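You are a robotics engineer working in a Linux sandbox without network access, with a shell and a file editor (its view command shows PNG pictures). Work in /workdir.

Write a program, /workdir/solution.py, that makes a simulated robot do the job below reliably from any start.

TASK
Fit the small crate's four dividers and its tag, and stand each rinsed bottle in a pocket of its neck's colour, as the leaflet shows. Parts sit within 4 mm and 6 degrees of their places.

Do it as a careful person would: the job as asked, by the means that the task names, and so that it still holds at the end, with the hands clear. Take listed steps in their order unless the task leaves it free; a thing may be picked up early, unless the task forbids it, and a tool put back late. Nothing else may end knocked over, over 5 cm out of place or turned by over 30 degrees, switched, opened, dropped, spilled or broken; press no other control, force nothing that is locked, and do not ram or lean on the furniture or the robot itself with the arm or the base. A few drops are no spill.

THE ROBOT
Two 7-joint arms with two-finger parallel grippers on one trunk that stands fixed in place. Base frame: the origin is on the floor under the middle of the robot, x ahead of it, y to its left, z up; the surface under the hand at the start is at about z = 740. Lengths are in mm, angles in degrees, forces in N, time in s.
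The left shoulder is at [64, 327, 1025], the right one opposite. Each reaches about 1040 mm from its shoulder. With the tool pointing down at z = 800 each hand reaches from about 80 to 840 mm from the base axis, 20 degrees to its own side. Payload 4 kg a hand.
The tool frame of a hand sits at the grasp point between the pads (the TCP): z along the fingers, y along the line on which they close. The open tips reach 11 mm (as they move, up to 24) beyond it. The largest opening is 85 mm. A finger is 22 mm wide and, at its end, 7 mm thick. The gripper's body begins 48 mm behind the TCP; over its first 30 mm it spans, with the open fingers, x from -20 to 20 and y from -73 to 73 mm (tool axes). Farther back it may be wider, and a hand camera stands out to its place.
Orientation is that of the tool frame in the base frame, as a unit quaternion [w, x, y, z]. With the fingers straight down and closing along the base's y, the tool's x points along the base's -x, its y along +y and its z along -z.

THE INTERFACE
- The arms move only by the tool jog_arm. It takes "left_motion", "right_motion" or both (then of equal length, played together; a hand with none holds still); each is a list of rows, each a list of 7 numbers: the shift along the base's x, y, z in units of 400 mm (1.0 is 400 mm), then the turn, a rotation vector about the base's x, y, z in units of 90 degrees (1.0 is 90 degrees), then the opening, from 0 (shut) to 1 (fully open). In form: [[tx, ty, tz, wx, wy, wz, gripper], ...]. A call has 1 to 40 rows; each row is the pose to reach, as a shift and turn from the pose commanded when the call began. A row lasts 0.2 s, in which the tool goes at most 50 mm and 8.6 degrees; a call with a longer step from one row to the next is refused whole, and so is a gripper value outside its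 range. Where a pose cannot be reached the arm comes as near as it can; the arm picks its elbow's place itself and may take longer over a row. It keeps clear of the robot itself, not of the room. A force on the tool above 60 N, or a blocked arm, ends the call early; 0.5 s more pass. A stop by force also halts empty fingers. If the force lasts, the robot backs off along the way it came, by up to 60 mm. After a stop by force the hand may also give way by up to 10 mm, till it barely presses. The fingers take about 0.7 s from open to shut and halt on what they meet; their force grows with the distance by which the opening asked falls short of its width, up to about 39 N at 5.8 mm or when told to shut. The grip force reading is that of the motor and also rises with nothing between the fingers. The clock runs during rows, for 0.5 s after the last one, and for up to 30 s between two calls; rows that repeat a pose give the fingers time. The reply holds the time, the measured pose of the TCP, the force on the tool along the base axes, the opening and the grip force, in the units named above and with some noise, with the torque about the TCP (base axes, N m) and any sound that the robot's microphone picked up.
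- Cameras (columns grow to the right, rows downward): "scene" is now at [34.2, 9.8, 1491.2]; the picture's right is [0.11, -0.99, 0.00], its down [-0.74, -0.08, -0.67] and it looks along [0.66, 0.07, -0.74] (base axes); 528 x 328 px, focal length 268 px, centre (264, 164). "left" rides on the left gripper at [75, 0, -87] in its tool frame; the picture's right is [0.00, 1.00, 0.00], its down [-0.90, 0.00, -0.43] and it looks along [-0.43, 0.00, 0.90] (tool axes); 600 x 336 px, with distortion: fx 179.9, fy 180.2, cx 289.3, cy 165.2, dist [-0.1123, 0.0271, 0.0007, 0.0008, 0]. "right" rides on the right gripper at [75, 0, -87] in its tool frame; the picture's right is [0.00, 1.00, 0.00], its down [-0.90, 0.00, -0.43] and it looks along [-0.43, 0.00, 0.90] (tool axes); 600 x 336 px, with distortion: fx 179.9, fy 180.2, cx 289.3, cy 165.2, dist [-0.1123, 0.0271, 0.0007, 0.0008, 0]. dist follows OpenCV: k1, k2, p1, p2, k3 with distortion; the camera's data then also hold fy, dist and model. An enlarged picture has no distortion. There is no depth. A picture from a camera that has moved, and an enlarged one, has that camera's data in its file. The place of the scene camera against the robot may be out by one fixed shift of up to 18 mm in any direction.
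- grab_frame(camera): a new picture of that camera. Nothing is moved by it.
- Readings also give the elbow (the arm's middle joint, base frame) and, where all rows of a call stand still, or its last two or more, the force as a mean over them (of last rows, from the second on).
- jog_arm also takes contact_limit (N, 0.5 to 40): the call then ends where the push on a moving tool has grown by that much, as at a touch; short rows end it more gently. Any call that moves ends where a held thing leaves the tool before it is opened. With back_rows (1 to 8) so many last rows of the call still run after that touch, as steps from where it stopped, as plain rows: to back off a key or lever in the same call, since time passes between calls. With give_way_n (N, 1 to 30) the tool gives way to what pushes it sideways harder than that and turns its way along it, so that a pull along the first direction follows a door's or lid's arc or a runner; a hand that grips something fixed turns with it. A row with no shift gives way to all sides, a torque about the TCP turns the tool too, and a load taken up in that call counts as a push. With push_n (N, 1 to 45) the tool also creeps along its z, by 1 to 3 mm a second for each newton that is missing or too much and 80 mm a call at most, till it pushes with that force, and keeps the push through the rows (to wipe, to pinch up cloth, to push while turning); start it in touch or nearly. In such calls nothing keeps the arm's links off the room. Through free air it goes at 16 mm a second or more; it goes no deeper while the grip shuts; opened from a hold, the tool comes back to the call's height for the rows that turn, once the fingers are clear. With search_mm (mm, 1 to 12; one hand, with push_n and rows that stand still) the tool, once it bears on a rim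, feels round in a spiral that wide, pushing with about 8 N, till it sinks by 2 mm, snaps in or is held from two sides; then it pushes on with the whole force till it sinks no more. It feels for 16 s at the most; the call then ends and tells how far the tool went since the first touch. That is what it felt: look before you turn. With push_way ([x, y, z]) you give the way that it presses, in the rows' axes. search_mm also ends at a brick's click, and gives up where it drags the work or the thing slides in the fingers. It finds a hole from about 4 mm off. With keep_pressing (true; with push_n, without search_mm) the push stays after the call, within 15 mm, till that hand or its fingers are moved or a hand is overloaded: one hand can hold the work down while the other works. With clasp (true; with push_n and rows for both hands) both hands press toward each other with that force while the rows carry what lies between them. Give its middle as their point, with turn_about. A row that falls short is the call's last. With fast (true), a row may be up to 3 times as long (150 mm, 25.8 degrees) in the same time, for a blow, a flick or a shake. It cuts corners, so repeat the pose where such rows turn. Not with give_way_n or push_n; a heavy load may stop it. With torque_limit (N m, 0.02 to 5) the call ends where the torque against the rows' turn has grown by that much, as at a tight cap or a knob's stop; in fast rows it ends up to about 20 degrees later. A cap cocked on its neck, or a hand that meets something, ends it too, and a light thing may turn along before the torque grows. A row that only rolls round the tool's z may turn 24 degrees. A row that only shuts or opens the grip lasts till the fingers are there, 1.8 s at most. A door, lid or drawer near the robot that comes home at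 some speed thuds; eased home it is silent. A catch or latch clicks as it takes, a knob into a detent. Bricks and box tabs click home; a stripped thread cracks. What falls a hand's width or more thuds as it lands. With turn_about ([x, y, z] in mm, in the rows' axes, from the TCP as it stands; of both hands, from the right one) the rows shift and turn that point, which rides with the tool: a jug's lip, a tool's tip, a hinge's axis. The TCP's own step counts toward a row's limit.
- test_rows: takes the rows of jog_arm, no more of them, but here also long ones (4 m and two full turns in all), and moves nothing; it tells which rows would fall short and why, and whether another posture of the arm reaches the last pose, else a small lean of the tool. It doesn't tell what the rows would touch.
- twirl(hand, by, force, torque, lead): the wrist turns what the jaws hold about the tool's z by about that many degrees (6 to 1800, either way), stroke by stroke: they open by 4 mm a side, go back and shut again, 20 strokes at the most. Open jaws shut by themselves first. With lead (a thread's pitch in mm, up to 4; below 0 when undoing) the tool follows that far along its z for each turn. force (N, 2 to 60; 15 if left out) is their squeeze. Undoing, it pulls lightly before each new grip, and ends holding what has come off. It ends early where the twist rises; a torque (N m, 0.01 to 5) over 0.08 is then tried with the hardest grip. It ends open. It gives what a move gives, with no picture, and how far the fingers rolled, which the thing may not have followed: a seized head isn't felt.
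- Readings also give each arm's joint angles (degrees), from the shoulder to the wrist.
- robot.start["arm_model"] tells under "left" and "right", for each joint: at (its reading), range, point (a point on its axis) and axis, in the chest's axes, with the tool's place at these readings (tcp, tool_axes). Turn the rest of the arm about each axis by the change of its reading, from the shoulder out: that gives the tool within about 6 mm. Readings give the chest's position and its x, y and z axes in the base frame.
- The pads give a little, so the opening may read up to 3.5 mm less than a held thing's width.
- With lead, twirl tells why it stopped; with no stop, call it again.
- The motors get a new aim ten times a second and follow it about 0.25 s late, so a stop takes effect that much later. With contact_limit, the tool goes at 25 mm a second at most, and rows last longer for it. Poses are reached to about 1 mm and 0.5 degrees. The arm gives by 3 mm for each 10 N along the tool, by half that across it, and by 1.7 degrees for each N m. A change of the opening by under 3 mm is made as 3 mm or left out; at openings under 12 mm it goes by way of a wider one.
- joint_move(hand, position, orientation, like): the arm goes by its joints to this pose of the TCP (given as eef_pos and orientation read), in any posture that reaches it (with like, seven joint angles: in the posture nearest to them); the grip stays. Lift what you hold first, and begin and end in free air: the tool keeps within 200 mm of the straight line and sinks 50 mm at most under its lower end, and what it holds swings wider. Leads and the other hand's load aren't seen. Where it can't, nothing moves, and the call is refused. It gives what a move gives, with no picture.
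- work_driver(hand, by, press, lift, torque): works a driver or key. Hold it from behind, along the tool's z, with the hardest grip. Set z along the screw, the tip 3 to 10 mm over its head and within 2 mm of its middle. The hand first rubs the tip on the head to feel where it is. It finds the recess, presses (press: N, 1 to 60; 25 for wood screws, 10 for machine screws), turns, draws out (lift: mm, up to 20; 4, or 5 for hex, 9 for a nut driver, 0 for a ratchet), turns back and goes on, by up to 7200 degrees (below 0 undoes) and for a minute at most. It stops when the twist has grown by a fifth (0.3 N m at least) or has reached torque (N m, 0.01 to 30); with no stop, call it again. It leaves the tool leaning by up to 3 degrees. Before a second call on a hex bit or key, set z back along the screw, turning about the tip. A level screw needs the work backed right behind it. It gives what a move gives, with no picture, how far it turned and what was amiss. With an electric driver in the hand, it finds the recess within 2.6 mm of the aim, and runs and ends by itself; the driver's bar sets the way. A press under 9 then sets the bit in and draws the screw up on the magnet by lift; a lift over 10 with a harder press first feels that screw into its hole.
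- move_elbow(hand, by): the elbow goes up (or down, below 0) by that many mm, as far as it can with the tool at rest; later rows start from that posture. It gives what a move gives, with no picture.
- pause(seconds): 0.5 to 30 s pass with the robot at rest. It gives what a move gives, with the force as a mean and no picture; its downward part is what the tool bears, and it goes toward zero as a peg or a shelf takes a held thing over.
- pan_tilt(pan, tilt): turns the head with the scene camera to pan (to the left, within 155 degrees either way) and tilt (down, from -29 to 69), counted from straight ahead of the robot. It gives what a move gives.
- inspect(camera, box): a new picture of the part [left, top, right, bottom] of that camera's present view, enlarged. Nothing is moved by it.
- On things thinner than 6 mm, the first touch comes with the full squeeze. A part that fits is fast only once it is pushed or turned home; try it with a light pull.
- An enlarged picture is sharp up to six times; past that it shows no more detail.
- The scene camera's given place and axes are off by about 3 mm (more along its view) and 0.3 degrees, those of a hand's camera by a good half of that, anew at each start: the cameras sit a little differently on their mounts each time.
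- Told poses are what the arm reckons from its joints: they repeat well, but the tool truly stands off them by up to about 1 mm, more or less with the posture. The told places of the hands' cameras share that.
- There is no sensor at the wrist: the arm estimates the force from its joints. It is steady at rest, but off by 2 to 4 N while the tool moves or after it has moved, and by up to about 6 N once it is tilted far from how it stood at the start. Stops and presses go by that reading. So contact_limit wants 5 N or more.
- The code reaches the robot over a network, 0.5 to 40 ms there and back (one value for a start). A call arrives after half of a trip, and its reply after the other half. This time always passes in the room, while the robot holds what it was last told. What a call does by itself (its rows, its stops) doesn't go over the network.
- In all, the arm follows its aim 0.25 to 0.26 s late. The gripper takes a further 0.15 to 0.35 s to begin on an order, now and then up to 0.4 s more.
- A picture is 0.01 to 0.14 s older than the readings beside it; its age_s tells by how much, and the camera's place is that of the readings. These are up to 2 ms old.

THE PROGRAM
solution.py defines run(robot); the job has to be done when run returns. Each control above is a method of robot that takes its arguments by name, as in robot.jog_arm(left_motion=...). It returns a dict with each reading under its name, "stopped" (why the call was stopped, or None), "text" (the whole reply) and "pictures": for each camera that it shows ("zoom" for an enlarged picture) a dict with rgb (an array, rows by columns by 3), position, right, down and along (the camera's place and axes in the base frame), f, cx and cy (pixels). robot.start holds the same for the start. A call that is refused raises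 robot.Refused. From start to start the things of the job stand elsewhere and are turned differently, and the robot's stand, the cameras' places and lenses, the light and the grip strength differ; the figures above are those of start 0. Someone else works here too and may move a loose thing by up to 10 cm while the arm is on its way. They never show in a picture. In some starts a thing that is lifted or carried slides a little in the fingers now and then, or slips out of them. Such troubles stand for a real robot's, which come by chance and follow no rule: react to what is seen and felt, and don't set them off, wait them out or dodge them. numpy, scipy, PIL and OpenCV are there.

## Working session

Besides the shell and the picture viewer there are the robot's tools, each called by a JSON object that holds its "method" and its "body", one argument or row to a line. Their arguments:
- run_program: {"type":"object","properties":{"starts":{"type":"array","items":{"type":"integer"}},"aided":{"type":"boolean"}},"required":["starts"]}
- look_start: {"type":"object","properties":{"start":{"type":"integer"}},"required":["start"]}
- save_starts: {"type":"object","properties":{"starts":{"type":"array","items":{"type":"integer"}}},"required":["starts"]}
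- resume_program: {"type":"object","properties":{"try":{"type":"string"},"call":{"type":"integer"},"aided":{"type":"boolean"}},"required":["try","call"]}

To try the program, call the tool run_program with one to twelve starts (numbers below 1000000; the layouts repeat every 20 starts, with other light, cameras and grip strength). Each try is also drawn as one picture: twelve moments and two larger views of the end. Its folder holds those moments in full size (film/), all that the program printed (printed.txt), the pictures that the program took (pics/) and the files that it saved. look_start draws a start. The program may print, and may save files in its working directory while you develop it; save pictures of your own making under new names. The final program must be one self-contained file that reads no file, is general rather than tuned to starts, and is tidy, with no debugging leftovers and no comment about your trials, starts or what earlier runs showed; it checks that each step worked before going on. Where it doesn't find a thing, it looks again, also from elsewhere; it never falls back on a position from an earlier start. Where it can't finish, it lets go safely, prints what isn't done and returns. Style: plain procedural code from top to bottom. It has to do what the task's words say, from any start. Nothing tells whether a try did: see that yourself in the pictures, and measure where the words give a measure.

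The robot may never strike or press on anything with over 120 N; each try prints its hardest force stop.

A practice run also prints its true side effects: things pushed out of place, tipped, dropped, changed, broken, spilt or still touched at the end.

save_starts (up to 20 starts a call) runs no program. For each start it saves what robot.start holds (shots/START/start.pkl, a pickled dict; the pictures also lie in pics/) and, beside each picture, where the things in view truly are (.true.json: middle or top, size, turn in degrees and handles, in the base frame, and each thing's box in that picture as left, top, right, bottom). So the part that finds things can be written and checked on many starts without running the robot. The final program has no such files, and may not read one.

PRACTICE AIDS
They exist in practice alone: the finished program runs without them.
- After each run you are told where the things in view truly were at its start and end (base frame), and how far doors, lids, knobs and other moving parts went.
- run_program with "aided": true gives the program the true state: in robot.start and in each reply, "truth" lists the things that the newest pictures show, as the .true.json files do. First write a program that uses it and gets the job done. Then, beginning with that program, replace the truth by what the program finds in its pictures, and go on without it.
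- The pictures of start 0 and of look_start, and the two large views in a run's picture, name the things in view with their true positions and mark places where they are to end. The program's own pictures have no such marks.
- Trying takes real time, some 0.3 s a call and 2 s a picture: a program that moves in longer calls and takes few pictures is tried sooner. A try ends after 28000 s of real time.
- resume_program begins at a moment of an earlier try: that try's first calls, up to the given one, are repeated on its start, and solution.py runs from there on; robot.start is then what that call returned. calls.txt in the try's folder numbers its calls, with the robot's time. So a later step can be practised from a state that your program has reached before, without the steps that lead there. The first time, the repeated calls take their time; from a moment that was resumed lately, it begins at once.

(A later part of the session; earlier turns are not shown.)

{"method": "run_program", "body": {
  "starts": [280,281,282,283,284,285,286,287,288,289]
}}

```text
start 280: the program ran to its end; ended at 910 s after 666 calls; force stops 0; side effects: none; picture: runs/037_start280/film.png
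truly, at the start (base frame, mm): small crate middle [759.0, 244.0, 800.0], turned -175.0 degrees; long divider middle [510.0, 144.0, 803.0], turned -89.0 degrees; short divider middle [475.0, 224.0, 803.0], turned -89.0 degrees; short divider middle [478.0, 64.0, 803.0], turned -89.0 degrees; short divider middle [441.0, 223.0, 803.0], turned -89.0 degrees; crate tag middle [444.0, 63.0, 785.0], turned -89.0 degrees; green-necked bottle middle [599.0, -194.0, 772.0], turned 98.0 degrees; green-necked bottle middle [847.0, 445.0, 854.0], turned -62.0 degrees; orange-necked bottle middle [620.0, -344.0, 772.0], turned -82.0 degrees; orange-necked bottle middle [507.0, 419.0, 854.0], turned 63.0 degrees; pink-necked bottle middle [597.0, -117.0, 772.0], turned 98.0 degrees; pink-necked bottle middle [675.0, 543.0, 854.0], turned -168.0 degrees; purple-necked bottle middle [618.0, -268.0, 772.0], turned 98.0 degrees; purple-necked bottle middle [745.0, 417.0, 854.0], turned 20.0 degrees; divider rack middle [476.0, 144.0, 753.0], turned -89.0 degrees; small tub middle [608.0, -231.0, 775.0], turned -82.0 degrees
truly, at the end (base frame, mm): small crate middle [720.0, 222.0, 800.0], turned -144.0 degrees; long divider middle [723.0, 225.0, 801.0], turned -145.0 degrees; short divider middle [780.0, 264.0, 801.0], turned -54.0 degrees; short divider middle [723.0, 225.0, 801.0], turned 126.0 degrees; short divider middle [667.0, 185.0, 801.0], turned -54.0 degrees; crate tag middle [605.0, 140.0, 853.0], turned -54.0 degrees; green-necked bottle middle [789.0, 312.0, 860.0], turned -38.0 degrees; green-necked bottle middle [827.0, 257.0, 860.0], turned -50.0 degrees; orange-necked bottle middle [732.0, 273.0, 860.0], turned 133.0 degrees; orange-necked bottle middle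 [772.0, 218.0, 860.0], turned 42.0 degrees; pink-necked bottle middle [676.0, 234.0, 860.0], turned -159.0 degrees; pink-necked bottle middle [716.0, 177.0, 860.0], turned 161.0 degrees; purple-necked bottle middle [620.0, 193.0, 860.0], turned 167.0 degrees; purple-necked bottle middle [660.0, 137.0, 860.0], turned 19.0 degrees
truly, parts that move: marble slides from 0 (shut) to 53 (open) mm: -0 at the start, -0 to -0 on the way, -0 at the end
Setback with short divider 3: stopped in row 6 (left hand): the held thing left the tool; the commanded pose is now the measured one
Setback with orange bottle 2: something is in the way of the lying orange bottle
Setback with pink bottle 1: stopped in row 5 (left hand): the held thing left the tool; the commanded pose is now the measured one
The dividers, the bottles and the tag are in the crate.

start 281: the program ran to its end; ended at 846 s after 565 calls; force stops 0; side effects: none; picture: runs/037_start281/film.png
truly, at the start (base frame, mm): small crate middle [639.0, 139.0, 800.0], turned 0.0 degrees; long divider middle [438.0, 137.0, 803.0], turned -94.0 degrees; short divider middle [409.0, 219.0, 803.0], turned -94.0 degrees; short divider middle [399.0, 59.0, 803.0], turned -94.0 degrees; short divider middle [375.0, 221.0, 803.0], turned -94.0 degrees; crate tag middle [365.0, 61.0, 785.0], turned -94.0 degrees; green-necked bottle middle [530.0, -215.0, 772.0], turned 87.0 degrees; green-necked bottle middle [461.0, 354.0, 854.0], turned 79.0 degrees; orange-necked bottle middle [521.0, -366.0, 772.0], turned -93.0 degrees; orange-necked bottle middle [356.0, 345.0, 854.0], turned 171.0 degrees; pink-necked bottle middle [542.0, -139.0, 772.0], turned 87.0 degrees; pink-necked bottle middle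 [577.0, 305.0, 854.0], turned 96.0 degrees; purple-necked bottle middle [533.0, -291.0, 772.0], turned 87.0 degrees; purple-necked bottle middle [371.0, 453.0, 854.0], turned -125.0 degrees; small tub middle [531.0, -253.0, 775.0], turned -93.0 degrees; divider rack middle [404.0, 139.0, 753.0], turned -94.0 degrees
truly, at the end (base frame, mm): small crate middle [657.0, 123.0, 800.0], turned 75.0 degrees; long divider middle [656.0, 118.0, 801.0], turned -105.0 degrees; short divider middle [656.0, 119.0, 801.0], turned 165.0 degrees; short divider middle [638.0, 52.0, 801.0], turned 165.0 degrees; short divider middle [674.0, 185.0, 801.0], turned -15.0 degrees; crate tag middle [694.0, 259.0, 853.0], turned 165.0 degrees; green-necked bottle middle [596.0, 26.0, 860.0], turned -29.0 degrees; green-necked bottle middle [663.0, 8.0, 860.0], turned 19.0 degrees; orange-necked bottle middle [614.0, 94.0, 860.0], turned 165.0 degrees; orange-necked bottle middle [681.0, 76.0, 860.0], turned 16.0 degrees; pink-necked bottle middle [631.0, 161.0, 860.0], turned -116.0 degrees; pink-necked bottle middle [699.0, 142.0, 860.0], turned 35.0 degrees; purple-necked bottle middle [650.0, 228.0, 860.0], turned 120.0 degrees; purple-necked bottle middle [718.0, 211.0, 860.0], turned -158.0 degrees
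truly, parts that move: marble slides from 0 (shut) to 53 (open) mm: -0 at the start, -0 to -0 on the way, -0 at the end
The dividers, the bottles and the tag are in the crate.

start 282: the program ran to its end; ended at 826 s after 589 calls; force stops 0; side effects: none; picture: runs/037_start282/film.png
truly, at the start (base frame, mm): small crate middle [595.0, 151.0, 800.0], turned -92.0 degrees; long divider middle [430.0, 95.0, 803.0], turned -101.0 degrees; short divider middle [412.0, 180.0, 803.0], turned -101.0 degrees; short divider middle [381.0, 23.0, 803.0], turned -101.0 degrees; short divider middle [378.0, 187.0, 803.0], turned -101.0 degrees; crate tag middle [347.0, 30.0, 785.0], turned -101.0 degrees; green-necked bottle middle [564.0, -251.0, 772.0], turned 87.0 degrees; green-necked bottle middle [424.0, 366.0, 854.0], turned 123.0 degrees; orange-necked bottle middle [558.0, -403.0, 772.0], turned -93.0 degrees; orange-necked bottle middle [590.0, 478.0, 854.0], turned -168.0 degrees; pink-necked bottle middle [576.0, -176.0, 772.0], turned 87.0 degrees; pink-necked bottle middle [553.0, 354.0, 854.0], turned -106.0 degrees; purple-necked bottle middle [569.0, -328.0, 772.0], turned 87.0 degrees; purple-necked bottle middle [458.0, 470.0, 854.0], turned -68.0 degrees; small tub middle [567.0, -290.0, 775.0], turned -93.0 degrees; divider rack middle [396.0, 101.0, 753.0], turned -101.0 degrees
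truly, at the end (base frame, mm): small crate middle [595.0, 151.0, 800.0], turned -92.0 degrees; long divider middle [595.0, 156.0, 801.0], turned -92.0 degrees; short divider middle [595.0, 156.0, 801.0], turned -2.0 degrees; short divider middle [597.0, 225.0, 801.0], turned -2.0 degrees; short divider middle [593.0, 87.0, 801.0], turned -2.0 degrees; crate tag middle [591.0, 10.0, 853.0], turned 178.0 degrees; green-necked bottle middle [564.0, 259.0, 860.0], turned -7.0 degrees; green-necked bottle middle [633.0, 258.0, 860.0], turned 109.0 degrees; orange-necked bottle middle [561.0, 191.0, 860.0], turned 97.0 degrees; orange-necked bottle middle [631.0, 187.0, 860.0], turned 85.0 degrees; pink-necked bottle middle [560.0, 124.0, 860.0], turned 162.0 degrees; pink-necked bottle middle [628.0, 120.0, 860.0], turned -154.0 degrees; purple-necked bottle middle [558.0, 56.0, 860.0], turned 126.0 degrees; purple-necked bottle middle [626.0, 51.0, 860.0], turned -138.0 degrees
truly, parts that move: marble slides from 0 (shut) to 53 (open) mm: -0 at the start, -0 to -0 on the way, -0 at the end
Setback with short divider 3: the divider is not where it was
The dividers, the bottles and the tag are in the crate.

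start 283: the program ran to its end; ended at 820 s after 576 calls; force stops 0; side effects: none; picture: runs/037_start283/film.png
truly, at the start (base frame, mm): small crate middle [778.0, 255.0, 800.0], turned -87.0 degrees; long divider middle [567.0, 182.0, 803.0], turned -69.0 degrees; short divider middle [507.0, 244.0, 803.0], turned -69.0 degrees; short divider middle [564.0, 95.0, 803.0], turned -69.0 degrees; short divider middle [475.0, 232.0, 803.0], turned -69.0 degrees; crate tag middle [532.0, 83.0, 785.0], turned -69.0 degrees; green-necked bottle middle [588.0, -172.0, 772.0], turned 98.0 degrees; green-necked bottle middle [641.0, 549.0, 854.0], turned 113.0 degrees; orange-necked bottle middle [611.0, -322.0, 772.0], turned -82.0 degrees; orange-necked bottle middle [612.0, 385.0, 854.0], turned 149.0 degrees; pink-necked bottle middle [585.0, -95.0, 772.0], turned 98.0 degrees; pink-necked bottle middle [737.0, 480.0, 854.0], turned 174.0 degrees; purple-necked bottle middle [607.0, -246.0, 772.0], turned 98.0 degrees; purple-necked bottle middle [520.0, 393.0, 854.0], turned 68.0 degrees; divider rack middle [535.0, 170.0, 753.0], turned -69.0 degrees; small tub middle [598.0, -209.0, 775.0], turned -82.0 degrees
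truly, at the end (base frame, mm): small crate middle [717.0, 275.0, 800.0], turned -101.0 degrees; long divider middle [719.0, 280.0, 801.0], turned 79.0 degrees; short divider middle [719.0, 280.0, 801.0], turned -11.0 degrees; short divider middle [732.0, 347.0, 801.0], turned 169.0 degrees; short divider middle [705.0, 212.0, 801.0], turned -11.0 degrees; crate tag middle [690.0, 136.0, 853.0], turned -11.0 degrees; green-necked bottle middle [704.0, 388.0, 860.0], turned 5.0 degrees; green-necked bottle middle [774.0, 374.0, 860.0], turned 71.0 degrees; orange-necked bottle middle [693.0, 319.0, 860.0], turned 162.0 degrees; orange-necked bottle middle [760.0, 308.0, 860.0], turned 166.0 degrees; pink-necked bottle middle [679.0, 253.0, 860.0], turned 153.0 degrees; pink-necked bottle middle [746.0, 240.0, 860.0], turned -157.0 degrees; purple-necked bottle middle [665.0, 184.0, 860.0], turned -144.0 degrees; purple-necked bottle middle [732.0, 171.0, 860.0], turned 98.0 degrees
truly, parts that move: marble slides from 0 (shut) to 53 (open) mm: -0 at the start, -0 to -0 on the way, -0 at the end
The dividers, the bottles and the tag are in the crate.

start 284: the program ran to its end; ended at 739 s after 518 calls; force stops 0; side effects: none; picture: runs/037_start284/film.png
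truly, at the start (base frame, mm): small crate middle [528.0, 128.0, 800.0], turned -90.0 degrees; long divider middle [411.0, 159.0, 803.0], turned -88.0 degrees; short divider middle [373.0, 237.0, 803.0], turned -88.0 degrees; short divider middle [380.0, 77.0, 803.0], turned -88.0 degrees; short divider middle [339.0, 236.0, 803.0], turned -88.0 degrees; crate tag middle [346.0, 76.0, 785.0], turned -88.0 degrees; green-necked bottle middle [458.0, -219.0, 772.0], turned 91.0 degrees; green-necked bottle middle [465.0, 379.0, 854.0], turned -164.0 degrees; orange-necked bottle middle [461.0, -371.0, 772.0], turned -89.0 degrees; orange-necked bottle middle [648.0, 339.0, 854.0], turned -2.0 degrees; pink-necked bottle middle [465.0, -143.0, 772.0], turned 91.0 degrees; pink-necked bottle middle [598.0, 467.0, 854.0], turned 132.0 degrees; purple-necked bottle middle [468.0, -295.0, 772.0], turned 91.0 degrees; purple-necked bottle middle [307.0, 382.0, 854.0], turned -97.0 degrees; small tub middle [463.0, -257.0, 775.0], turned -89.0 degrees; divider rack middle [377.0, 157.0, 753.0], turned -88.0 degrees
truly, at the end (base frame, mm): small crate middle [528.0, 128.0, 800.0], turned -90.0 degrees; long divider middle [528.0, 133.0, 801.0], turned -90.0 degrees; short divider middle [528.0, 133.0, 801.0], turned -180.0 degrees; short divider middle [528.0, 202.0, 801.0], turned 0.0 degrees; short divider middle [528.0, 64.0, 801.0], turned 0.0 degrees; crate tag middle [529.0, -13.0, 853.0], turned 0.0 degrees; green-necked bottle middle [493.0, 235.0, 860.0], turned -12.0 degrees; green-necked bottle middle [565.0, 235.0, 860.0], turned 177.0 degrees; orange-necked bottle middle [495.0, 167.0, 860.0], turned 93.0 degrees; orange-necked bottle middle [563.0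, 166.0, 860.0], turned -45.0 degrees; pink-necked bottle middle [494.0, 98.0, 860.0], turned 161.0 degrees; pink-necked bottle middle [563.0, 99.0, 860.0], turned 67.0 degrees; purple-necked bottle middle [493.0, 29.0, 860.0], turned 145.0 degrees; purple-necked bottle middle [562.0, 28.0, 860.0], turned -164.0 degrees
truly, parts that move: marble slides from 0 (shut) to 53 (open) mm: -0 at the start, -0 to -0 on the way, -0 at the end
The dividers, the bottles and the tag are in the crate.

start 285: the program ran to its end; ended at 237 s after 247 calls; force stops 0; side effects: none; picture: runs/037_start285/film.png
truly, at the start (base frame, mm): small crate middle [520.0, 120.0, 800.0], turned -100.0 degrees; long divider middle [378.0, 125.0, 803.0], turned -90.0 degrees; short divider middle [344.0, 205.0, 803.0], turned -90.0 degrees; short divider middle [344.0, 45.0, 803.0], turned -90.0 degrees; short divider middle [310.0, 205.0, 803.0], turned -90.0 degrees; crate tag middle [310.0, 45.0, 785.0], turned -90.0 degrees; green-necked bottle middle [454.0, -220.0, 772.0], turned 94.0 degrees; green-necked bottle middle [678.0, 265.0, 854.0], turned -84.0 degrees; orange-necked bottle middle [466.0, -371.0, 772.0], turned -86.0 degrees; orange-necked bottle middle [352.0, 365.0, 854.0], turned -14.0 degrees; pink-necked bottle middle [456.0, -143.0, 772.0], turned 94.0 degrees; pink-necked bottle middle [450.0, 383.0, 854.0], turned 6.0 degrees; purple-necked bottle middle [468.0, -295.0, 772.0], turned 94.0 degrees; purple-necked bottle middle [556.0, 507.0, 854.0], turned 142.0 degrees; divider rack middle [344.0, 125.0, 753.0], turned -90.0 degrees; small tub middle [461.0, -257.0, 775.0], turned -86.0 degrees
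truly, at the end (base frame, mm): small crate middle [520.0, 120.0, 800.0], turned -100.0 degrees; long divider middle [521.0, 124.0, 801.0], turned -100.0 degrees; short divider middle [344.0, 205.0, 803.0], turned -90.0 degrees; short divider middle [344.0, 45.0, 803.0], turned -90.0 degrees; short divider middle [310.0, 205.0, 803.0], turned -90.0 degrees; crate tag middle [310.0, 45.0, 785.0], turned -90.0 degrees; green-necked bottle middle [454.0, -220.0, 772.0], turned 94.0 degrees; green-necked bottle middle [678.0, 265.0, 854.0], turned -84.0 degrees; orange-necked bottle middle [466.0, -371.0, 772.0], turned -86.0 degrees; orange-necked bottle middle [352.0, 365.0, 854.0], turned -14.0 degrees; pink-necked bottle middle [456.0, -143.0, 772.0], turned 94.0 degrees; pink-necked bottle middle [450.0, 383.0, 854.0], turned 6.0 degrees; purple-necked bottle middle [468.0, -295.0, 772.0], turned 94.0 degrees; purple-necked bottle middle [556.0, 507.0, 854.0], turned 142.0 degrees
Setback with the long divider: the long divider left the fingers
Setback with the long divider: the long divider is not in the rack
Setback with the long divider: the long divider is not in the rack
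Setback with the long divider: the long divider is not in the rack
Setback with the long divider: the long divider is not in the rack
Not done: the long divider, short divider 1, short divider 2, short divider 3, green bottle 1, green bottle 2, orange bottle 1, orange bottle 2, pink bottle 1, pink bottle 2, purple bottle 1, purple bottle 2, the tag

start 286: the program ran to its end; ended at 751 s after 519 calls; force stops 0; side effects: none; picture: runs/037_start286/film.png
truly, at the start (base frame, mm): small crate middle [547.0, 58.0, 800.0], turned -87.0 degrees; long divider middle [420.0, 77.0, 803.0], turned -92.0 degrees; short divider middle [389.0, 158.0, 803.0], turned -92.0 degrees; short divider middle [384.0, -2.0, 803.0], turned -92.0 degrees; short divider middle [355.0, 159.0, 803.0], turned -92.0 degrees; crate tag middle [350.0, -1.0, 785.0], turned -92.0 degrees; green-necked bottle middle [500.0, -277.0, 772.0], turned 87.0 degrees; green-necked bottle middle [780.0, 279.0, 854.0], turned -21.0 degrees; orange-necked bottle middle [492.0, -429.0, 772.0], turned -93.0 degrees; orange-necked bottle middle [463.0, 424.0, 854.0], turned 42.0 degrees; pink-necked bottle middle [512.0, -201.0, 772.0], turned 87.0 degrees; pink-necked bottle middle [463.0, 316.0, 854.0], turned -39.0 degrees; purple-necked bottle middle [504.0, -353.0, 772.0], turned 87.0 degrees; purple-necked bottle middle [593.0, 297.0, 854.0], turned -77.0 degrees; divider rack middle [386.0, 78.0, 753.0], turned -92.0 degrees; small tub middle [502.0, -315.0, 775.0], turned -93.0 degrees
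truly, at the end (base frame, mm): small crate middle [548.0, 58.0, 800.0], turned -87.0 degrees; long divider middle [547.0, 62.0, 801.0], turned -87.0 degrees; short divider middle [547.0, 62.0, 801.0], turned -177.0 degrees; short divider middle [544.0, 131.0, 801.0], turned 3.0 degrees; short divider middle [552.0, -7.0, 801.0], turned -177.0 degrees; crate tag middle [555.0, -84.0, 853.0], turned -177.0 degrees; green-necked bottle middle [507.0, 163.0, 860.0], turned -20.0 degrees; green-necked bottle middle [577.0, 168.0, 860.0], turned -35.0 degrees; orange-necked bottle middle [512.0, 94.0, 860.0], turned 85.0 degrees; orange-necked bottle middle [581.0, 99.0, 860.0], turned 30.0 degrees; pink-necked bottle middle [514.0, 27.0, 860.0], turned 176.0 degrees; pink-necked bottle middle [583.0, 31.0, 860.0], turned -92.0 degrees; purple-necked bottle middle [519.0, -43.0, 860.0], turned -139.0 degrees; purple-necked bottle middle [588.0, -39.0, 860.0], turned -133.0 degrees
truly, parts that move: marble slides from 0 (shut) to 53 (open) mm: -0 at the start, -0 to -0 on the way, -0 at the end
The dividers, the bottles and the tag are in the crate.

start 287: the program ran to its end; ended at 807 s after 595 calls; force stops 0; side effects: none; picture: runs/037_start287/film.png
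truly, at the start (base frame, mm): small crate middle [489.0, 67.0, 800.0], turned -87.0 degrees; long divider middle [332.0, 67.0, 803.0], turned -89.0 degrees; short divider middle [296.0, 147.0, 803.0], turned -89.0 degrees; short divider middle [299.0, -13.0, 803.0], turned -89.0 degrees; short divider middle [262.0, 146.0, 803.0], turned -89.0 degrees; crate tag middle [265.0, -14.0, 785.0], turned -89.0 degrees; green-necked bottle middle [426.0, -266.0, 772.0], turned 97.0 degrees; green-necked bottle middle [390.0, 302.0, 854.0], turned -44.0 degrees; orange-necked bottle middle [444.0, -417.0, 772.0], turned -83.0 degrees; orange-necked bottle middle [273.0, 287.0, 854.0], turned -126.0 degrees; pink-necked bottle middle [424.0, -189.0, 772.0], turned 97.0 degrees; pink-necked bottle middle [573.0, 347.0, 854.0], turned -35.0 degrees; purple-necked bottle middle [443.0, -340.0, 772.0], turned 97.0 degrees; purple-necked bottle middle [273.0, 398.0, 854.0], turned -109.0 degrees; small tub middle [434.0, -303.0, 775.0], turned -83.0 degrees; divider rack middle [298.0, 67.0, 753.0], turned -89.0 degrees
truly, at the end (base frame, mm): small crate middle [489.0, 67.0, 800.0], turned -87.0 degrees; long divider middle [489.0, 71.0, 801.0], turned -87.0 degrees; short divider middle [488.0, 71.0, 801.0], turned 3.0 degrees; short divider middle [485.0, 140.0, 801.0], turned 3.0 degrees; short divider middle [492.0, 2.0, 801.0], turned -177.0 degrees; crate tag middle [496.0, -75.0, 853.0], turned -177.0 degrees; green-necked bottle middle [451.0, 173.0, 860.0], turned -22.0 degrees; green-necked bottle middle [520.0, 176.0, 860.0], turned -58.0 degrees; orange-necked bottle middle [453.0, 104.0, 860.0], turned 83.0 degrees; orange-necked bottle middle [524.0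, 106.0, 860.0], turned -164.0 degrees; pink-necked bottle middle [457.0, 35.0, 860.0], turned -179.0 degrees; pink-necked bottle middle [527.0, 38.0, 860.0], turned -94.0 degrees; purple-necked bottle middle [460.0, -34.0, 860.0], turned 137.0 degrees; purple-necked bottle middle [531.0, -32.0, 860.0], turned -164.0 degrees
truly, parts that move: marble slides from 0 (shut) to 53 (open) mm: -0 at the start, -0 to -0 on the way, -0 at the end
Setback with short divider 3: the divider is not where it was
Setback with green bottle 1: stopped in row 4 (left hand): the held thing left the tool; the commanded pose is now the measured one
The dividers, the bottles and the tag are in the crate.

start 288: the program ran to its end; ended at 730 s after 509 calls; force stops 0; side effects: none; picture: runs/037_start288/film.png
truly, at the start (base frame, mm): small crate middle [604.0, 35.0, 800.0], turned -91.0 degrees; long divider middle [443.0, 55.0, 803.0], turned -102.0 degrees; short divider middle [427.0, 141.0, 803.0], turned -102.0 degrees; short divider middle [394.0, -16.0, 803.0], turned -102.0 degrees; short divider middle [393.0, 148.0, 803.0], turned -102.0 degrees; crate tag middle [360.0, -9.0, 785.0], turned -102.0 degrees; green-necked bottle middle [529.0, -292.0, 772.0], turned 92.0 degrees; green-necked bottle middle [691.0, 246.0, 854.0], turned -134.0 degrees; orange-necked bottle middle [535.0, -444.0, 772.0], turned -88.0 degrees; orange-necked bottle middle [383.0, 401.0, 854.0], turned 123.0 degrees; pink-necked bottle middle [535.0, -216.0, 772.0], turned 92.0 degrees; pink-necked bottle middle [725.0, 361.0, 854.0], turned -79.0 degrees; purple-necked bottle middle [540.0, -368.0, 772.0], turned 92.0 degrees; purple-necked bottle middle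 [494.0, 354.0, 854.0], turned 140.0 degrees; small tub middle [535.0, -330.0, 775.0], turned -88.0 degrees; divider rack middle [410.0, 62.0, 753.0], turned -102.0 degrees
truly, at the end (base frame, mm): small crate middle [606.0, 35.0, 800.0], turned -91.0 degrees; long divider middle [605.0, 39.0, 801.0], turned -90.0 degrees; short divider middle [606.0, 39.0, 801.0], turned -1.0 degrees; short divider middle [606.0, 107.0, 801.0], turned 180.0 degrees; short divider middle [605.0, -30.0, 801.0], turned 179.0 degrees; crate tag middle [605.0, -107.0, 853.0], turned 179.0 degrees; green-necked bottle middle [571.0, 143.0, 860.0], turned -20.0 degrees; green-necked bottle middle [643.0, 142.0, 860.0], turned -145.0 degrees; orange-necked bottle middle [570.0, 73.0, 860.0], turned 86.0 degrees; orange-necked bottle middle [642.0, 73.0, 860.0], turned 60.0 degrees; pink-necked bottle middle [572.0, 4.0, 860.0], turned 156.0 degrees; pink-necked bottle middle [642.0, 4.0, 860.0], turned -135.0 degrees; purple-necked bottle middle [571.0, -63.0, 860.0], turned 142.0 degrees; purple-necked bottle middle [640.0, -65.0, 860.0], turned 82.0 degrees
truly, parts that move: marble slides from 0 (shut) to 53 (open) mm: -0 at the start, -0 to -0 on the way, -0 at the end
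The dividers, the bottles and the tag are in the crate.

start 289: the program ran to its end; ended at 777 s after 534 calls; force stops 0; side effects: none; picture: runs/037_start289/film.png
truly, at the start (base frame, mm): small crate middle [679.0, 171.0, 800.0], turned -90.0 degrees; long divider middle [528.0, 175.0, 803.0], turned -90.0 degrees; short divider middle [494.0, 255.0, 803.0], turned -90.0 degrees; short divider middle [494.0, 95.0, 803.0], turned -90.0 degrees; short divider middle [460.0, 255.0, 803.0], turned -90.0 degrees; crate tag middle [460.0, 95.0, 785.0], turned -90.0 degrees; green-necked bottle middle [588.0, -154.0, 772.0], turned 86.0 degrees; green-necked bottle middle [837.0, 277.0, 854.0], turned -86.0 degrees; orange-necked bottle middle [577.0, -305.0, 772.0], turned -94.0 degrees; orange-necked bottle middle [550.0, 463.0, 854.0], turned 0.0 degrees; pink-necked bottle middle [601.0, -79.0, 772.0], turned 86.0 degrees; pink-necked bottle middle [791.0, 499.0, 854.0], turned 126.0 degrees; purple-necked bottle middle [590.0, -230.0, 772.0], turned 86.0 degrees; purple-necked bottle middle [465.0, 442.0, 854.0], turned 170.0 degrees; small tub middle [589.0, -192.0, 775.0], turned -94.0 degrees; divider rack middle [494.0, 175.0, 753.0], turned -90.0 degrees
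truly, at the end (base frame, mm): small crate middle [679.0, 171.0, 800.0], turned -90.0 degrees; long divider middle [679.0, 175.0, 801.0], turned -90.0 degrees; short divider middle [679.0, 106.0, 801.0], turned -180.0 degrees; short divider middle [679.0, 244.0, 801.0], turned 0.0 degrees; short divider middle [679.0, 174.0, 801.0], turned 0.0 degrees; crate tag middle [680.0, 29.0, 853.0], turned 0.0 degrees; green-necked bottle middle [645.0, 277.0, 860.0], turned -1.0 degrees; green-necked bottle middle [716.0, 280.0, 860.0], turned -111.0 degrees; orange-necked bottle middle [644.0, 210.0, 860.0], turned 177.0 degrees; orange-necked bottle middle [715.0, 210.0, 860.0], turned -75.0 degrees; pink-necked bottle middle [645.0, 140.0, 860.0], turned 170.0 degrees; pink-necked bottle middle [715.0, 140.0, 860.0], turned 19.0 degrees; purple-necked bottle middle [643.0, 72.0, 860.0], turned 131.0 degrees; purple-necked bottle middle [714.0, 71.0, 860.0], turned 108.0 degrees
truly, parts that move: marble slides from 0 (shut) to 53 (open) mm: -0 at the start, -0 to -0 on the way, -0 at the end
The dividers, the bottles and the tag are in the crate.
```

View /workdir/runs/037_start285/film.png

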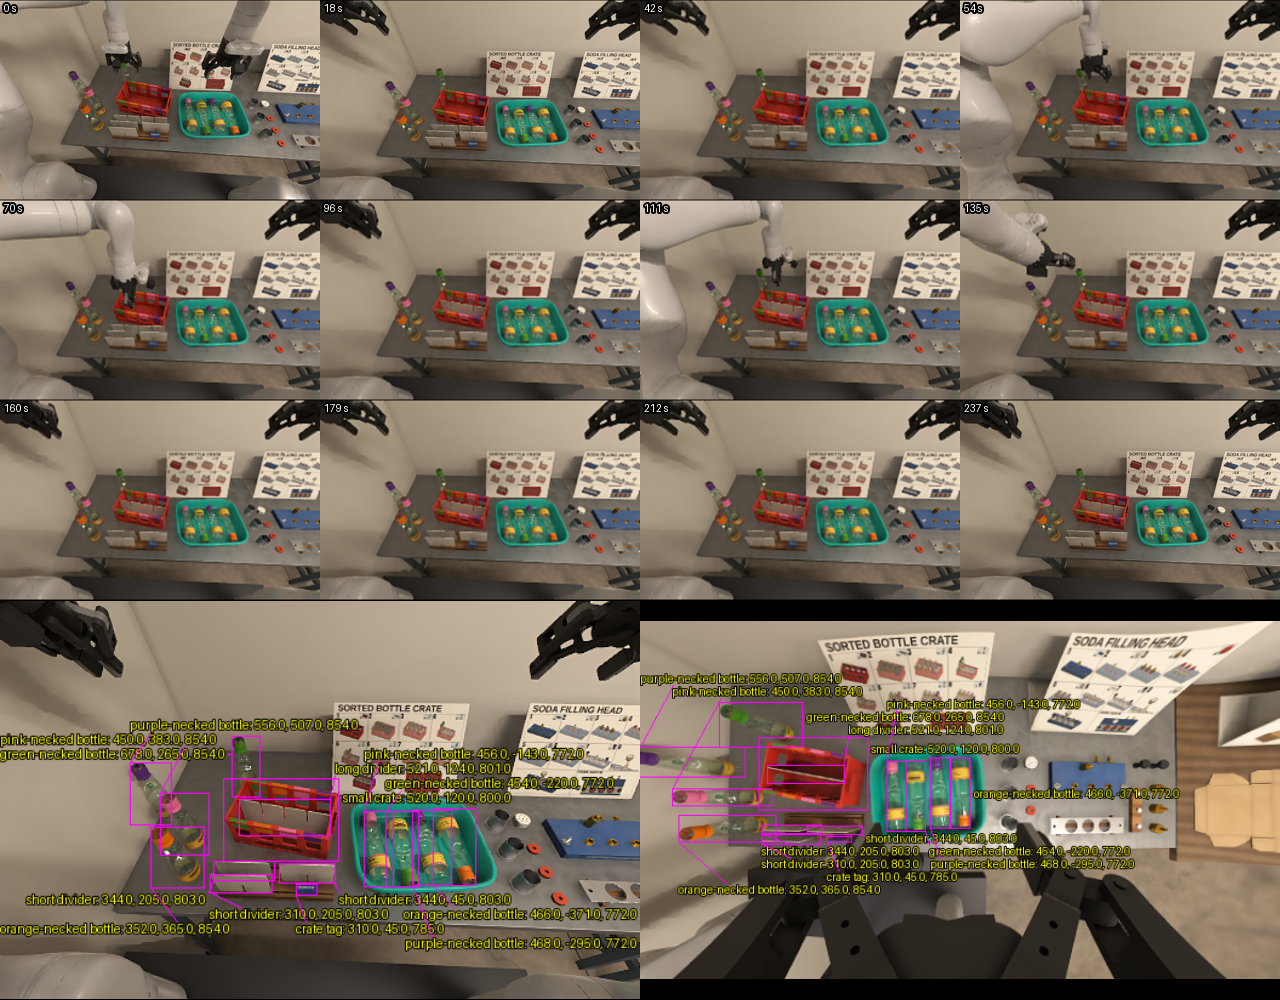

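```bash
cd /workdir; grep -n "^def " solution.py | sed -n '70,200p' | awk -F'[:(]' '{printf "%s:%s  ", $1, $2}' | sed 's/def //g'; echo; sed -n '/^def holding/,/^def release/p' solution.py; sed -n '/^# -* the dividers/,/^# -* the bottles/p' solution.py
```

```text
643:pixels_at  651:colour_map  664:shows  669:search  692:find_edges  731:fit  760:crate_marks  778:patch_edges  788:crate_outline  796:rough_crate  801:find_crate  810:on_bottle  823:bottle_outline  837:bottle_match  854:seek_bottles  885:find_tub  897:find_rack  910:top_run  916:leaning_top  923:rough_plate  930:plate_outline  943:rough_tag  952:tag_outline  967:panorama  974:look_from_above  983:true_scene_camera  992:in_sight  999:note_bottles  1017:slot_lean  1024:find_plate  1035:note_parts  1045:take_stock  1065:survey  1087:crate_pictures  1092:true_hand_camera  1103:see_crate  1121:see_plate  1137:divider_shows  1144:see_bottle  1157:see_tag  1169:holding  1174:take  1186:carry  1195:release  1202:lower_in  1220:tips_below  1225:press_home  1239:calibrate  1264:reach_left_over  1286:room_for_crate  1298:better_crate_places  1315:wall_grip  1319:bring_crate_into_reach  1354:groove  1359:along_line  1364:plate_look  1369:plate_route  1378:plate_cost  1387:view_of_rack  1393:seek_divider  1413:sweep_upright  1432:let_divider_in  1467:fit_divider  1487:level_path  1511:delivery  1519:outward  1523:collar_look  1531:grip_collar  1537:take_by_collar  1556:bottle_cost  1566:upending_route  1576:hold_out_upright  1599:set_bottle_down  1606:centre_in_pocket  1633:free_spot  1646:stand_on_table  1651:make_room  1663:crate_bottle  1699:edge_grip  1705:holder  1709:holder_route  1718:tag_route  1728:let_tag_in  1756:straighten_tag  1768:fit_tag  1783:within_reach_of_either  1789:put_back  1807:let_go  1812:clear_hands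  1823:attempt  1841:run  
def holding(hand):
    load = S["load"][hand]
    return load is not None and abs(opening(hand) - load["width"]) < max(1.5, 0.12 * load["width"])


def take(hand, what, grip, width):
    """Creep the last bit to a grip pose, shut the fingers and check what is between them."""
    back = pose(hand)[0] - grip[0]
    move(hand, (grip[0] + back * 36.0 / max(36.0, np.linalg.norm(back)), grip[1]), step=30.0)
    if feel(hand, grip) and np.linalg.norm(pose(hand)[0] - grip[0]) > 4.0:
        raise Setback(f"something is in the way of {what}")
    S["load"][hand] = {"what": what, "width": width, "wide": S["grip"][hand], "trail": [pose(hand)]}
    set_grip(hand, 0.0)
    if not holding(hand):
        raise Setback(f"{what} is not between the fingers")


def carry(hand, *poses, step=35.0):
    load = S["load"][hand]
    for goal in poses:
        move(hand, goal, step=step)
        load["trail"].append(goal)
        if not holding(hand):
            raise Setback(f"{load['what']} left the fingers")


def release(hand, away):
# ---------------------------------------------------------------------------- the dividers

def groove(length, offset):
    """Where a divider belongs: x, y and yaw."""
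    return place_in(W["crate"], offset, 0.0, 0.0 if length == LONG else 90.0)


def along_line(place, z, yaw, tilt):
    """The tool over a plate's middle and in its plane, turned the way that is nearer to yaw."""
    return at_height(place, z), pointing(place[2] + 180.0 * round((yaw - place[2]) / 180.0), tilt)


def plate_look(place, length, yaw):
    p, R = along_line(place, RACK_FLOOR + DIVIDER_HEIGHT + 155.0, yaw, 0.0)
    return p - (0.0 if length == LONG else 45.0) * R[:, 0], R


def plate_route(plate, target, yaws, tilt, height):
    """Look, over the rack, grip, lifted, carried, over the groove, lowered."""
    lowest = FLOOR + PLATE_GRIP if plate["length"] == LONG else FLOOR + DIVIDER_HEIGHT + TIP + 6.0
    return ([plate_look(plate.get("best_seen", plate["place"]), plate["length"], yaws[0])]
            + [along_line(plate["place"], z, yaws[0], tilt)
               for z in (RACK_FLOOR + PLATE_GRIP + 60.0, RACK_FLOOR + PLATE_GRIP, height)]
            + [along_line(target, z, yaws[1], tilt) for z in (height, PLATE_CARRY, lowest)])


def plate_cost(routes, length):
    """What speaks against routes for the divider that hangs from the hand."""
    P, R = sampled([route[3:6] for route in routes])
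    along = np.cross(R[..., 1], UP)
    points = np.stack([P + t * along - UP * drop for t in np.linspace(-length / 2, length / 2, 11)
                       for drop in (0.0, 50.0, PLATE_GRIP)], -2)
    return penalty(clearance(points, 3.0, None).min(1), 6.0, 30.0)


def view_of_rack(place, length):
    looks = [[plate_look(place, length, place[2] + turn)] for turn in (0.0, 180.0)]
    begin_route("left", "the rack", looks, [0.0, 0.0], PLATE_OPENING)
    return picture("left")


def seek_divider(what, slot):
    """Look for a divider that does not show in its slot: from above, and then from the side it leans to.

    A leaning divider hides the rack on that side.
    """
    W["stale"] = True
    (length, x, y), rack = slot, W["boxes"]["rack"][0]
    view = view_of_rack(place_in(rack, x, y), length)
    side = min((1, -1), key=lambda side: shows(
        view, "brown", placed(rack, [(x + t, y + 8.0 * side, RACK_TOP) for t in top_run(length)])).sum())
    leans, aside = side * np.arange(0.0, 65.0, 15.0), place_in(rack, x, y + 160.0 * side)
    plate = find_plate(view, slot, leans)
    if plate is not None:
        return plate
    plate = find_plate(view_of_rack(aside, length), slot, leans)
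    if plate is None:
        raise Setback(f"{what} is not in the rack")
    return dict(plate, best_seen=aside)


def sweep_upright(what, plate, p, R):
    """Set the open fingers over a leaning divider's top edge and bring it back over its slot.

    They stay above the crate's rim and the other dividers while the edge is close to one.
    """
    lean = slot_lean(plate["slot"], plate["place"])
    edge = at_height(plate["place"], plate["top"])
    gaps = [box_distance(edge, one["place"], (one["length"] / 2, 0.0), RIM) for one in W["plates"] if one is not plate]
    tips = RIM if min(gaps + [box_distance(edge, *W["boxes"]["crate"])]) < 25.0 else plate["top"] - 10.0
    out, foot, z = unit(lean), p - lean, tips + tips_below(R) - 1.0
    start = max(np.linalg.norm(lean) - 6.0, 0.0)
    move("left", (at_height(foot + start * out, z + 30.0), R))
    for aside, height in ((start, z), (min(start, 7.0), z), (min(start, 7.0), p[2])):
        goal = at_height(foot + aside * out, height)
        if feel("left", (goal, R), limit=10.0, last=80.0) and np.linalg.norm(pose("left")[0] - goal) > 4.0:
            raise Setback(f"{what} does not come upright")
    plate["place"] = plate["place"] - lean


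def let_divider_in(what, length, offset):
    """Take a divider from the rack and lower it into its grooves; the hand stays over it."""
    target = groove(length, offset)
    plates = [plate for plate in W["plates"] if plate["length"] == length]
    missing = {slot for slot in RACK_SLOTS if slot[0] == length} - W["emptied"] - {plate["slot"] for plate in plates}
    astray = [seek_divider(what, min(missing))] if missing else [plate for plate in plates if plate["leans"]]
    options = [(plate, (plate["place"][2] + first, target[2] + second), tilt, height) for plate in astray or plates
               for first in (0.0, 180.0) for second in (0.0, 180.0)
               for tilt in PLATE_TILTS for height in (PLATE_CARRY, PLATE_CARRY + 112.0)
               if abs(wrapped(plate["place"][2] + first - target[2] - second)) < 150.0]
    routes = [plate_route(option[0], target, *option[1:]) for option in options]
    costs = plate_cost(routes, length) + [abs(tilt) / 2.0 + (z - PLATE_CARRY) / 8.0 for _, _, tilt, z in options]
    plate, yaws, tilt, height = options[begin_route("left", what, routes, costs, PLATE_OPENING)]

    see_plate("left", plate)
    route = plate_route(plate, target, yaws, tilt, height)
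    move("left", route[1])
    if plate["leans"]:
        sweep_upright(what, plate, *route[2])
        route = plate_route(plate, target, yaws, tilt, height)
    take("left", what, route[2], THICK - 0.3)
    carry("left", *route[3:6])

    see_crate("left")
    target = groove(length, offset)
    lowest = route[6][0][2] - (3.0 if length == LONG else 0.0)
    entry, end = (along_line(target, z, yaws[1], tilt) for z in (PLATE_CARRY, lowest))
    lower_in("left", entry, end, (-8.0, 22.0), NUDGES)
    W["let_in"].add((length, offset))
    W["emptied"].add(plate["slot"])
    W["plates"] = [one for one in W["plates"] if one is not plate]
    set_rack(W["boxes"]["rack"][0])
    release("left", UP * (FLOOR + DIVIDER_HEIGHT + TIP + 25.0 - pose("left")[0][2]))


def fit_divider(length, offset):
    what = "the long divider" if length == LONG else "a short divider"
    if (length, offset) in W["let_in"]:
        place = groove(length, offset)
        routes = [[along_line(place, z, place[2] + turn, tilt) for z in (PLATE_CARRY, RIM)]
                  for tilt in PLATE_TILTS for turn in (0.0, 180.0)]
        begin_route("left", what, routes, np.arange(len(routes)), 0.0)
        see_crate("left")
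    else:
        bring_crate_into_reach()
        let_divider_in(what, length, offset)
    press_home("left", what, at_height(groove(length, offset), FLOOR + DIVIDER_HEIGHT), pose("left")[1])
    move("left", (at_height(pose("left")[0], PLATE_CARRY), pose("left")[1]))
    view = see_crate("left")
    if not divider_shows(view, length, groove(length, offset)):
        raise Setback(f"{what} is not in its grooves")


# ---------------------------------------------------------------------------- the bottles
```

```bash
cd /workdir && sed -n '1017,1166p' solution.py; sed -n '/^def set_bottle_down/,/^# -* the tag/p' solution.py; awk '$2>60 && $2<92' runs/037_start285/calls.txt | tr '\n' ';'
```

```text
def slot_lean(slot, place):
    """The way from over a slot of the rack across to a divider's top edge."""
    rack = W["boxes"]["rack"][0]
    across = yawed(rack[2])[:, 1]
    return (np.dot(at_height(place - rack, 0.0), across) - slot[2]) * across


def find_plate(view, slot, leans):
    """The divider of a slot, with its top edge about one of these distances aside, or None."""
    length, x, y = slot
    place, match = max((rough_plate(view, length, place_in(W["boxes"]["rack"][0], x, y + lean), leaning_top(lean), 12.0)
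                        for lean in leans), key=lambda one: one[1])
    if match <= 0.45:
        return None
    lean = np.linalg.norm(slot_lean(slot, place))
    return {"slot": slot, "length": length, "place": place, "top": leaning_top(lean), "leans": lean > 5.5}


def note_parts(views, rack):
    """Find the dividers and the tag that still stand in the rack."""
    set_rack(rack)
    plates = [find_plate(views[0], slot, [0.0]) for slot in RACK_SLOTS if slot not in W["emptied"]]
    W["plates"] = [plate for plate in plates if plate is not None]
    tags = [rough_tag(view, rack, RACK_FLOOR + TAG_HEIGHT, 160.0) for view in views]
    place, match = max(tags, key=lambda one: one[1])
    W["tag"] = place if match > 0.55 else None


def take_stock(views):
    """Note what the pictures show; return whether all the things of the job are accounted for."""
    def first_found(find):
        return next((place for place in map(find, views) if place is not None), None)

    last_seen = [W["crate"]] if "crate" in W else []
    crate = first_found(lambda view: find_crate(view, last_seen + [rough_crate(view, MIDDLE, 450.0, 180.0)]))
    rack, tub = first_found(find_rack), first_found(find_tub)
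    if crate is not None and not (last_seen and crate_shift(crate) < 4.0):
        set_crate(crate)
    if tub is not None:
        set_tub(tub)
    if rack is not None or "rack" in W["boxes"]:
        note_parts(views, W["boxes"]["rack"][0] if rack is None else rack)
    if "crate" in W:
        note_bottles(views)
    tag_known = W["tag"] is not None or "tag" in W["let_in"]
    return crate is not None and "tub" in W["boxes"] and tag_known and len(W["bottles"]) == 8


def survey(thorough):
    """Look over the table; while something is missing, or to be thorough, from above with the hands too."""
    for hand in HANDS:
        go_home(hand)
    call("pan_tilt", pan=2.0, tilt=50.0)
    views = [panorama("scene")]
    if not S["errors"]["scene"].any():
        true_scene_camera(views[0], rough_crate(views[0], MIDDLE, 450.0, 180.0))
    complete = take_stock(views)
    for hand, y in (("right", -200.0), ("left", 220.0)):
        if thorough or not complete:
            views.append(look_from_above(hand, y))
            complete = take_stock(views)
    for name in ("crate", "rack", "tub"):
        if name not in W["boxes"]:
            raise Setback(f"the {name} is not to be seen")
    note_ground(table_end(views[0]))
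    W["stale"] = False


# ---------------------------------------------------------------------------- looking closely

def crate_pictures(camera):
    whole = picture(camera)
    return whole, enlarged(whole, placed(W["crate"], RIM_CORNERS))


def true_hand_camera(hand, looks):
    """Find the errors of the hand's camera, and the crate's place, that suit all the looks."""
    start = rough_crate(looks[0][0], W["crate"], 40.0, 6.0)
    x, _, agreeing = fit([close for _, close in looks], crate_outline, [*start] + [0.0] * 7,
                         [30.0, 30.0, 3.0, 0.7, 2.0, 2.0, 3.0, 0.3, 0.3, 0.3], (6.0, 3.0, 2.0, 1.5, 1.5))
    if agreeing < 0.5:
        raise Setback("the looks at the crate do not agree")
    S["errors"][hand] = S["errors"][hand] + x[4:]
    set_crate(x[:3])


def see_crate(hand):
    """Measure the crate's place with the hand's camera; where that is blocked, check it with the scene camera."""
    whole, close = crate_pictures(hand)
    place = find_crate(close, [W["crate"], rough_crate(whole, W["crate"], 30.0, 6.0)])
    if place is None:
        whole, view = crate_pictures("scene")
        place = find_crate(view, [W["crate"], rough_crate(whole, W["crate"], 120.0, 30.0)])
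        if place is None and S["load"][hand] is None:
            raise Setback("the crate is not where it was")
        if place is None or crate_shift(place) < 5.0:
            return close
    moved = crate_shift(place) > 30.0
    set_crate(place)
    if moved:
        raise Setback("the crate has been moved")
    return close


def see_plate(hand, plate):
    """Measure a divider's top edge. Both its ends must show, unless the table was looked over anew for this try."""
    whole, length, top = picture(hand), plate["length"], plate["top"]
    rough = rough_plate(whole, length, plate["place"], top, 14.0)[0]
    half = np.array([(x, y, top) for x in (0.0, length / 2 + 15.0) for y in (-20.0, 20.0)])
    halves = [enlarged(whole, placed(rough, half * [end, 1, 1])) for end in (1, -1)]
    spread = [4.0, 4.0, 2.0, 5.0 if plate["leans"] else 0.1]
    fits = [fit(halves, lambda view, x: plate_outline(view, x, length, x[3], (1, -1)), [*start, top], spread,
                (5.0, 3.0, 2.0)) for start in (rough, plate["place"])]
    x, doubt, agreeing = max(fits, key=lambda one: one[2])
    ends = [find_edges(*plate_outline(view, x, length, x[3], (end,)), 1.5)[3][-1] for view, end in zip(halves, (1, -1))]
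    if agreeing < 0.25 or max(doubt[:2]) > 1.0 or not (all(ends) or W["setbacks"]):
        raise Setback("the divider is not where it was")
    plate.update(place=x[:3], top=x[3])


def divider_shows(view, length, place):
    """Whether the picture shows a divider's top edge where it is when the divider sits in that place."""
    seen, _, agreeing = fit([view], lambda view, x: plate_outline(view, x, length, FLOOR + DIVIDER_HEIGHT, ()), place,
                            [2.0, 2.0, 1.0], (3.0, 2.0, 1.2))
    return agreeing > 0.3 and abs(seen - place).max() < 3.0


def see_bottle(hand, bottle):
    foot, axis = bottle["foot"], bottle["axis"]
    if is_upright(bottle):
        lowest, axes, loose = 189.0, [axis], 5.0 if foot[2] > FLOOR + 20.0 else 0.7
    else:
        lowest, axes, loose = 30.0, [yawed(turn) @ axis for turn in range(-9, 10, 2)], 1.5
    view = enlarged(picture(hand), [around(foot + height * axis, 40.0) for height in (lowest, BOTTLE_HEIGHT)])
    found = seek_bottles(view, bottle["colour"], foot + COLLAR_MIDDLE * axis, 24.0, axes, loose)
    if not found or found[0][1] < 0.4:
        raise Setback(f"the {bottle['colour']} bottle is not where it was")
    bottle.update(found[0][0])


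def see_tag(hand):
    top = RACK_FLOOR + TAG_HEIGHT
    view = enlarged(picture(hand), around(at_height(W["tag"], top - 23.0), 50.0))
    place, _, agreeing = fit([view], lambda view, x: tag_outline(view, x, top), rough_tag(view, W["tag"], top, 20.0)[0],
                             [4.0, 4.0, 4.0], (4.0, 2.0, 1.2, 1.2))
    if agreeing < 0.45:
        raise Setback("the tag is not where it was")
    W["tag"] = place


def set_bottle_down(bottle, target, R, nudges):
    """Lower the bottle that the left hand holds over the target until it stands, and let go."""
    lower_in("left", (at_height(target, BOTTLE_CARRY), R), (target + (COLLAR_GRIP - 6.0) * UP, R), (-8.0, 34.0), nudges)
    bottle.update(foot=at_height(pose("left")[0], target[2]), axis=UP)
    release("left", UP * 70.0)


def centre_in_pocket(bottle, side, R):
    """Look where a bottle stands in its pocket, and lift it to the middle while it is off.

    Its foot swings a little as it is lifted, so what one correction leaves over is allowed for in the next.
    """
    lead = np.zeros(3)
    for corrections in range(7):
        move("left", collar_look(bottle["foot"], R))
        see_crate("left")
        see_bottle("left", bottle)
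        miss = at_height(pocket(W["crate"], bottle["colour"], side) - bottle["foot"], 0.0)
        if np.linalg.norm(miss) > 16.0:
            raise Setback(f"the {bottle['colour']} bottle does not stand in its pocket")
        if np.linalg.norm(miss) < CENTRED:
            bottle["side"] = side
            return
        if corrections:
            lead = np.clip(lead + 0.6 * miss, -4.0, 4.0)
        grip_collar(bottle, R)
        grip = pose("left")[0]
        move("left", (grip + 6.0 * UP, R), (grip + 6.0 * UP + miss + lead, R))
        feel("left", (grip + miss + lead - 3.0 * UP, R), last=9.0)
        bottle["foot"] = bottle["foot"] + miss
        release("left", UP * 70.0)
    raise Setback(f"the {bottle['colour']} bottle does not stay in the middle of its pocket")


def free_spot(bottle):
    """A clear place on which to stand a bottle: between things, so that the table is sure to be there."""
    spots = np.mgrid[200:900:15, -100:600:15, int(TABLE):int(TABLE) + 1].reshape(3, -1).T.astype(float)
    spots = spots[Delaunay(W["ground"]).find_simplex(spots[:, :2]) >= 0]
    room = [wall_distance(spots) - 30.0] + [box_distance(spots, *box) - 20.0 for box in W["boxes"].values()]
    room += [bottle_distance(spots + 25.0 * UP, one) for one in W["bottles"] if one is not bottle]
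    out = np.linalg.norm((spots - S["arm"]["left"]["shoulder"])[:, :2], axis=1)
    worth = np.minimum(np.min(room, axis=0), 110.0) - 0.5 * np.maximum(0.0, abs(out - 480.0) - 130.0)
    if worth.max() < BOTTLE_RADIUS + 10.0:
        raise Setback("there is no room on the table for a bottle")
    return spots[worth.argmax()]


def stand_on_table(bottle, target, yaws, tilt):
    carry("left", *delivery(level_path(pose("left")[0], target, bottle), target, yaws, tilt)[:-1])
    set_bottle_down(bottle, target, pose("left")[1], NUDGES[:1])


def make_room():
    """Stand the bottle that is nearest to where a hand found no way somewhere else."""
    crowded, W["crowded"] = W["crowded"], []
    loose = [bottle for bottle in W["bottles"] if is_upright(bottle) and "side" not in bottle]
    gaps = [np.linalg.norm(crowded - bottle["foot"][:2], axis=1).min() for bottle in loose]
    near = [k for k in np.argsort(gaps) if 25.0 < gaps[k] < 220.0]
    if near:
        bottle = loose[near[0]]
        target = free_spot(bottle)
        stand_on_table(bottle, target, *take_by_collar(bottle, target, outward(bottle["foot"]) + SWIVELS, 0.05))


def crate_bottle(colour, rank):
    """Stand a bottle in the far (rank 0) or the near (rank 1) pocket of its colour."""
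    bring_crate_into_reach()
    shoulder = S["arm"]["left"]["shoulder"]
    sides = sorted((1, -1), key=lambda side: -np.linalg.norm(pocket(W["crate"], colour, side) - shoulder))
    mine = [bottle for bottle in W["bottles"] if bottle["colour"] == colour]
    free = [side for side in sides if all(bottle.get("side") != side for bottle in mine)]
    if len(free) < 2 - rank:
        return
    waiting = [bottle for bottle in mine if "side" not in bottle]
    if not waiting:
        raise Setback(f"no {colour} bottle is to be seen")
    side, target = free[0], pocket(W["crate"], colour, free[0])
    bottle = min(waiting, key=lambda bottle: (not is_upright(bottle), np.linalg.norm(bottle["foot"] - target)))

    if is_upright(bottle):
        yaws, tilt = take_by_collar(bottle, target, outward(bottle["foot"]) + SWIVELS, 0.05)
    else:
        rise("left")
        if np.linalg.norm(pose("left")[0][:2] - S["arm"]["right"]["shoulder"][:2]) < 650.0:
            go_home("left")
        yaws = hold_out_upright(bottle) - 90.0 + np.array([0, -12, 12])
        yaws, tilt = take_by_collar(bottle, target, yaws, 1.5)
        S["load"]["right"]["wide"] = FULL_OPENING
        release("right", -100.0 * pose("right")[1][:, 2])
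    carry("left", *delivery(level_path(pose("left")[0], target, bottle), target, yaws, tilt)[:-1])

    see_crate("left")
    target = pocket(W["crate"], colour, side)
    set_bottle_down(bottle, target, pointing(yaws[1], tilt), 2.5 * NUDGES)
    centre_in_pocket(bottle, side, pointing(yaws[1], tilt))
    go_home("right")


# ---------------------------------------------------------------------------- the tag
46 62.7 s joint_move;47 63.7 s pause;48 63.7 s grab_frame;49 63.8 s inspect;50 66.6 s jog_arm;51 69.8 s joint_move;52 70.9 s jog_arm;53 71.9 s pause;54 71.9 s grab_frame;55 72.0 s inspect;56 72.0 s inspect;57 73.5 s jog_arm;58 74.7 s jog_arm;59 76.6 s jog_arm;60 78.1 s jog_arm;61 79.8 s jog_arm;62 81.7 s jog_arm;63 82.7 s pause;64 82.8 s grab_frame;65 82.8 s inspect;66 83.9 s jog_arm;67 88.7 s jog_arm;68 90.0 s jog_arm;69 91.3 s jog_arm;
```

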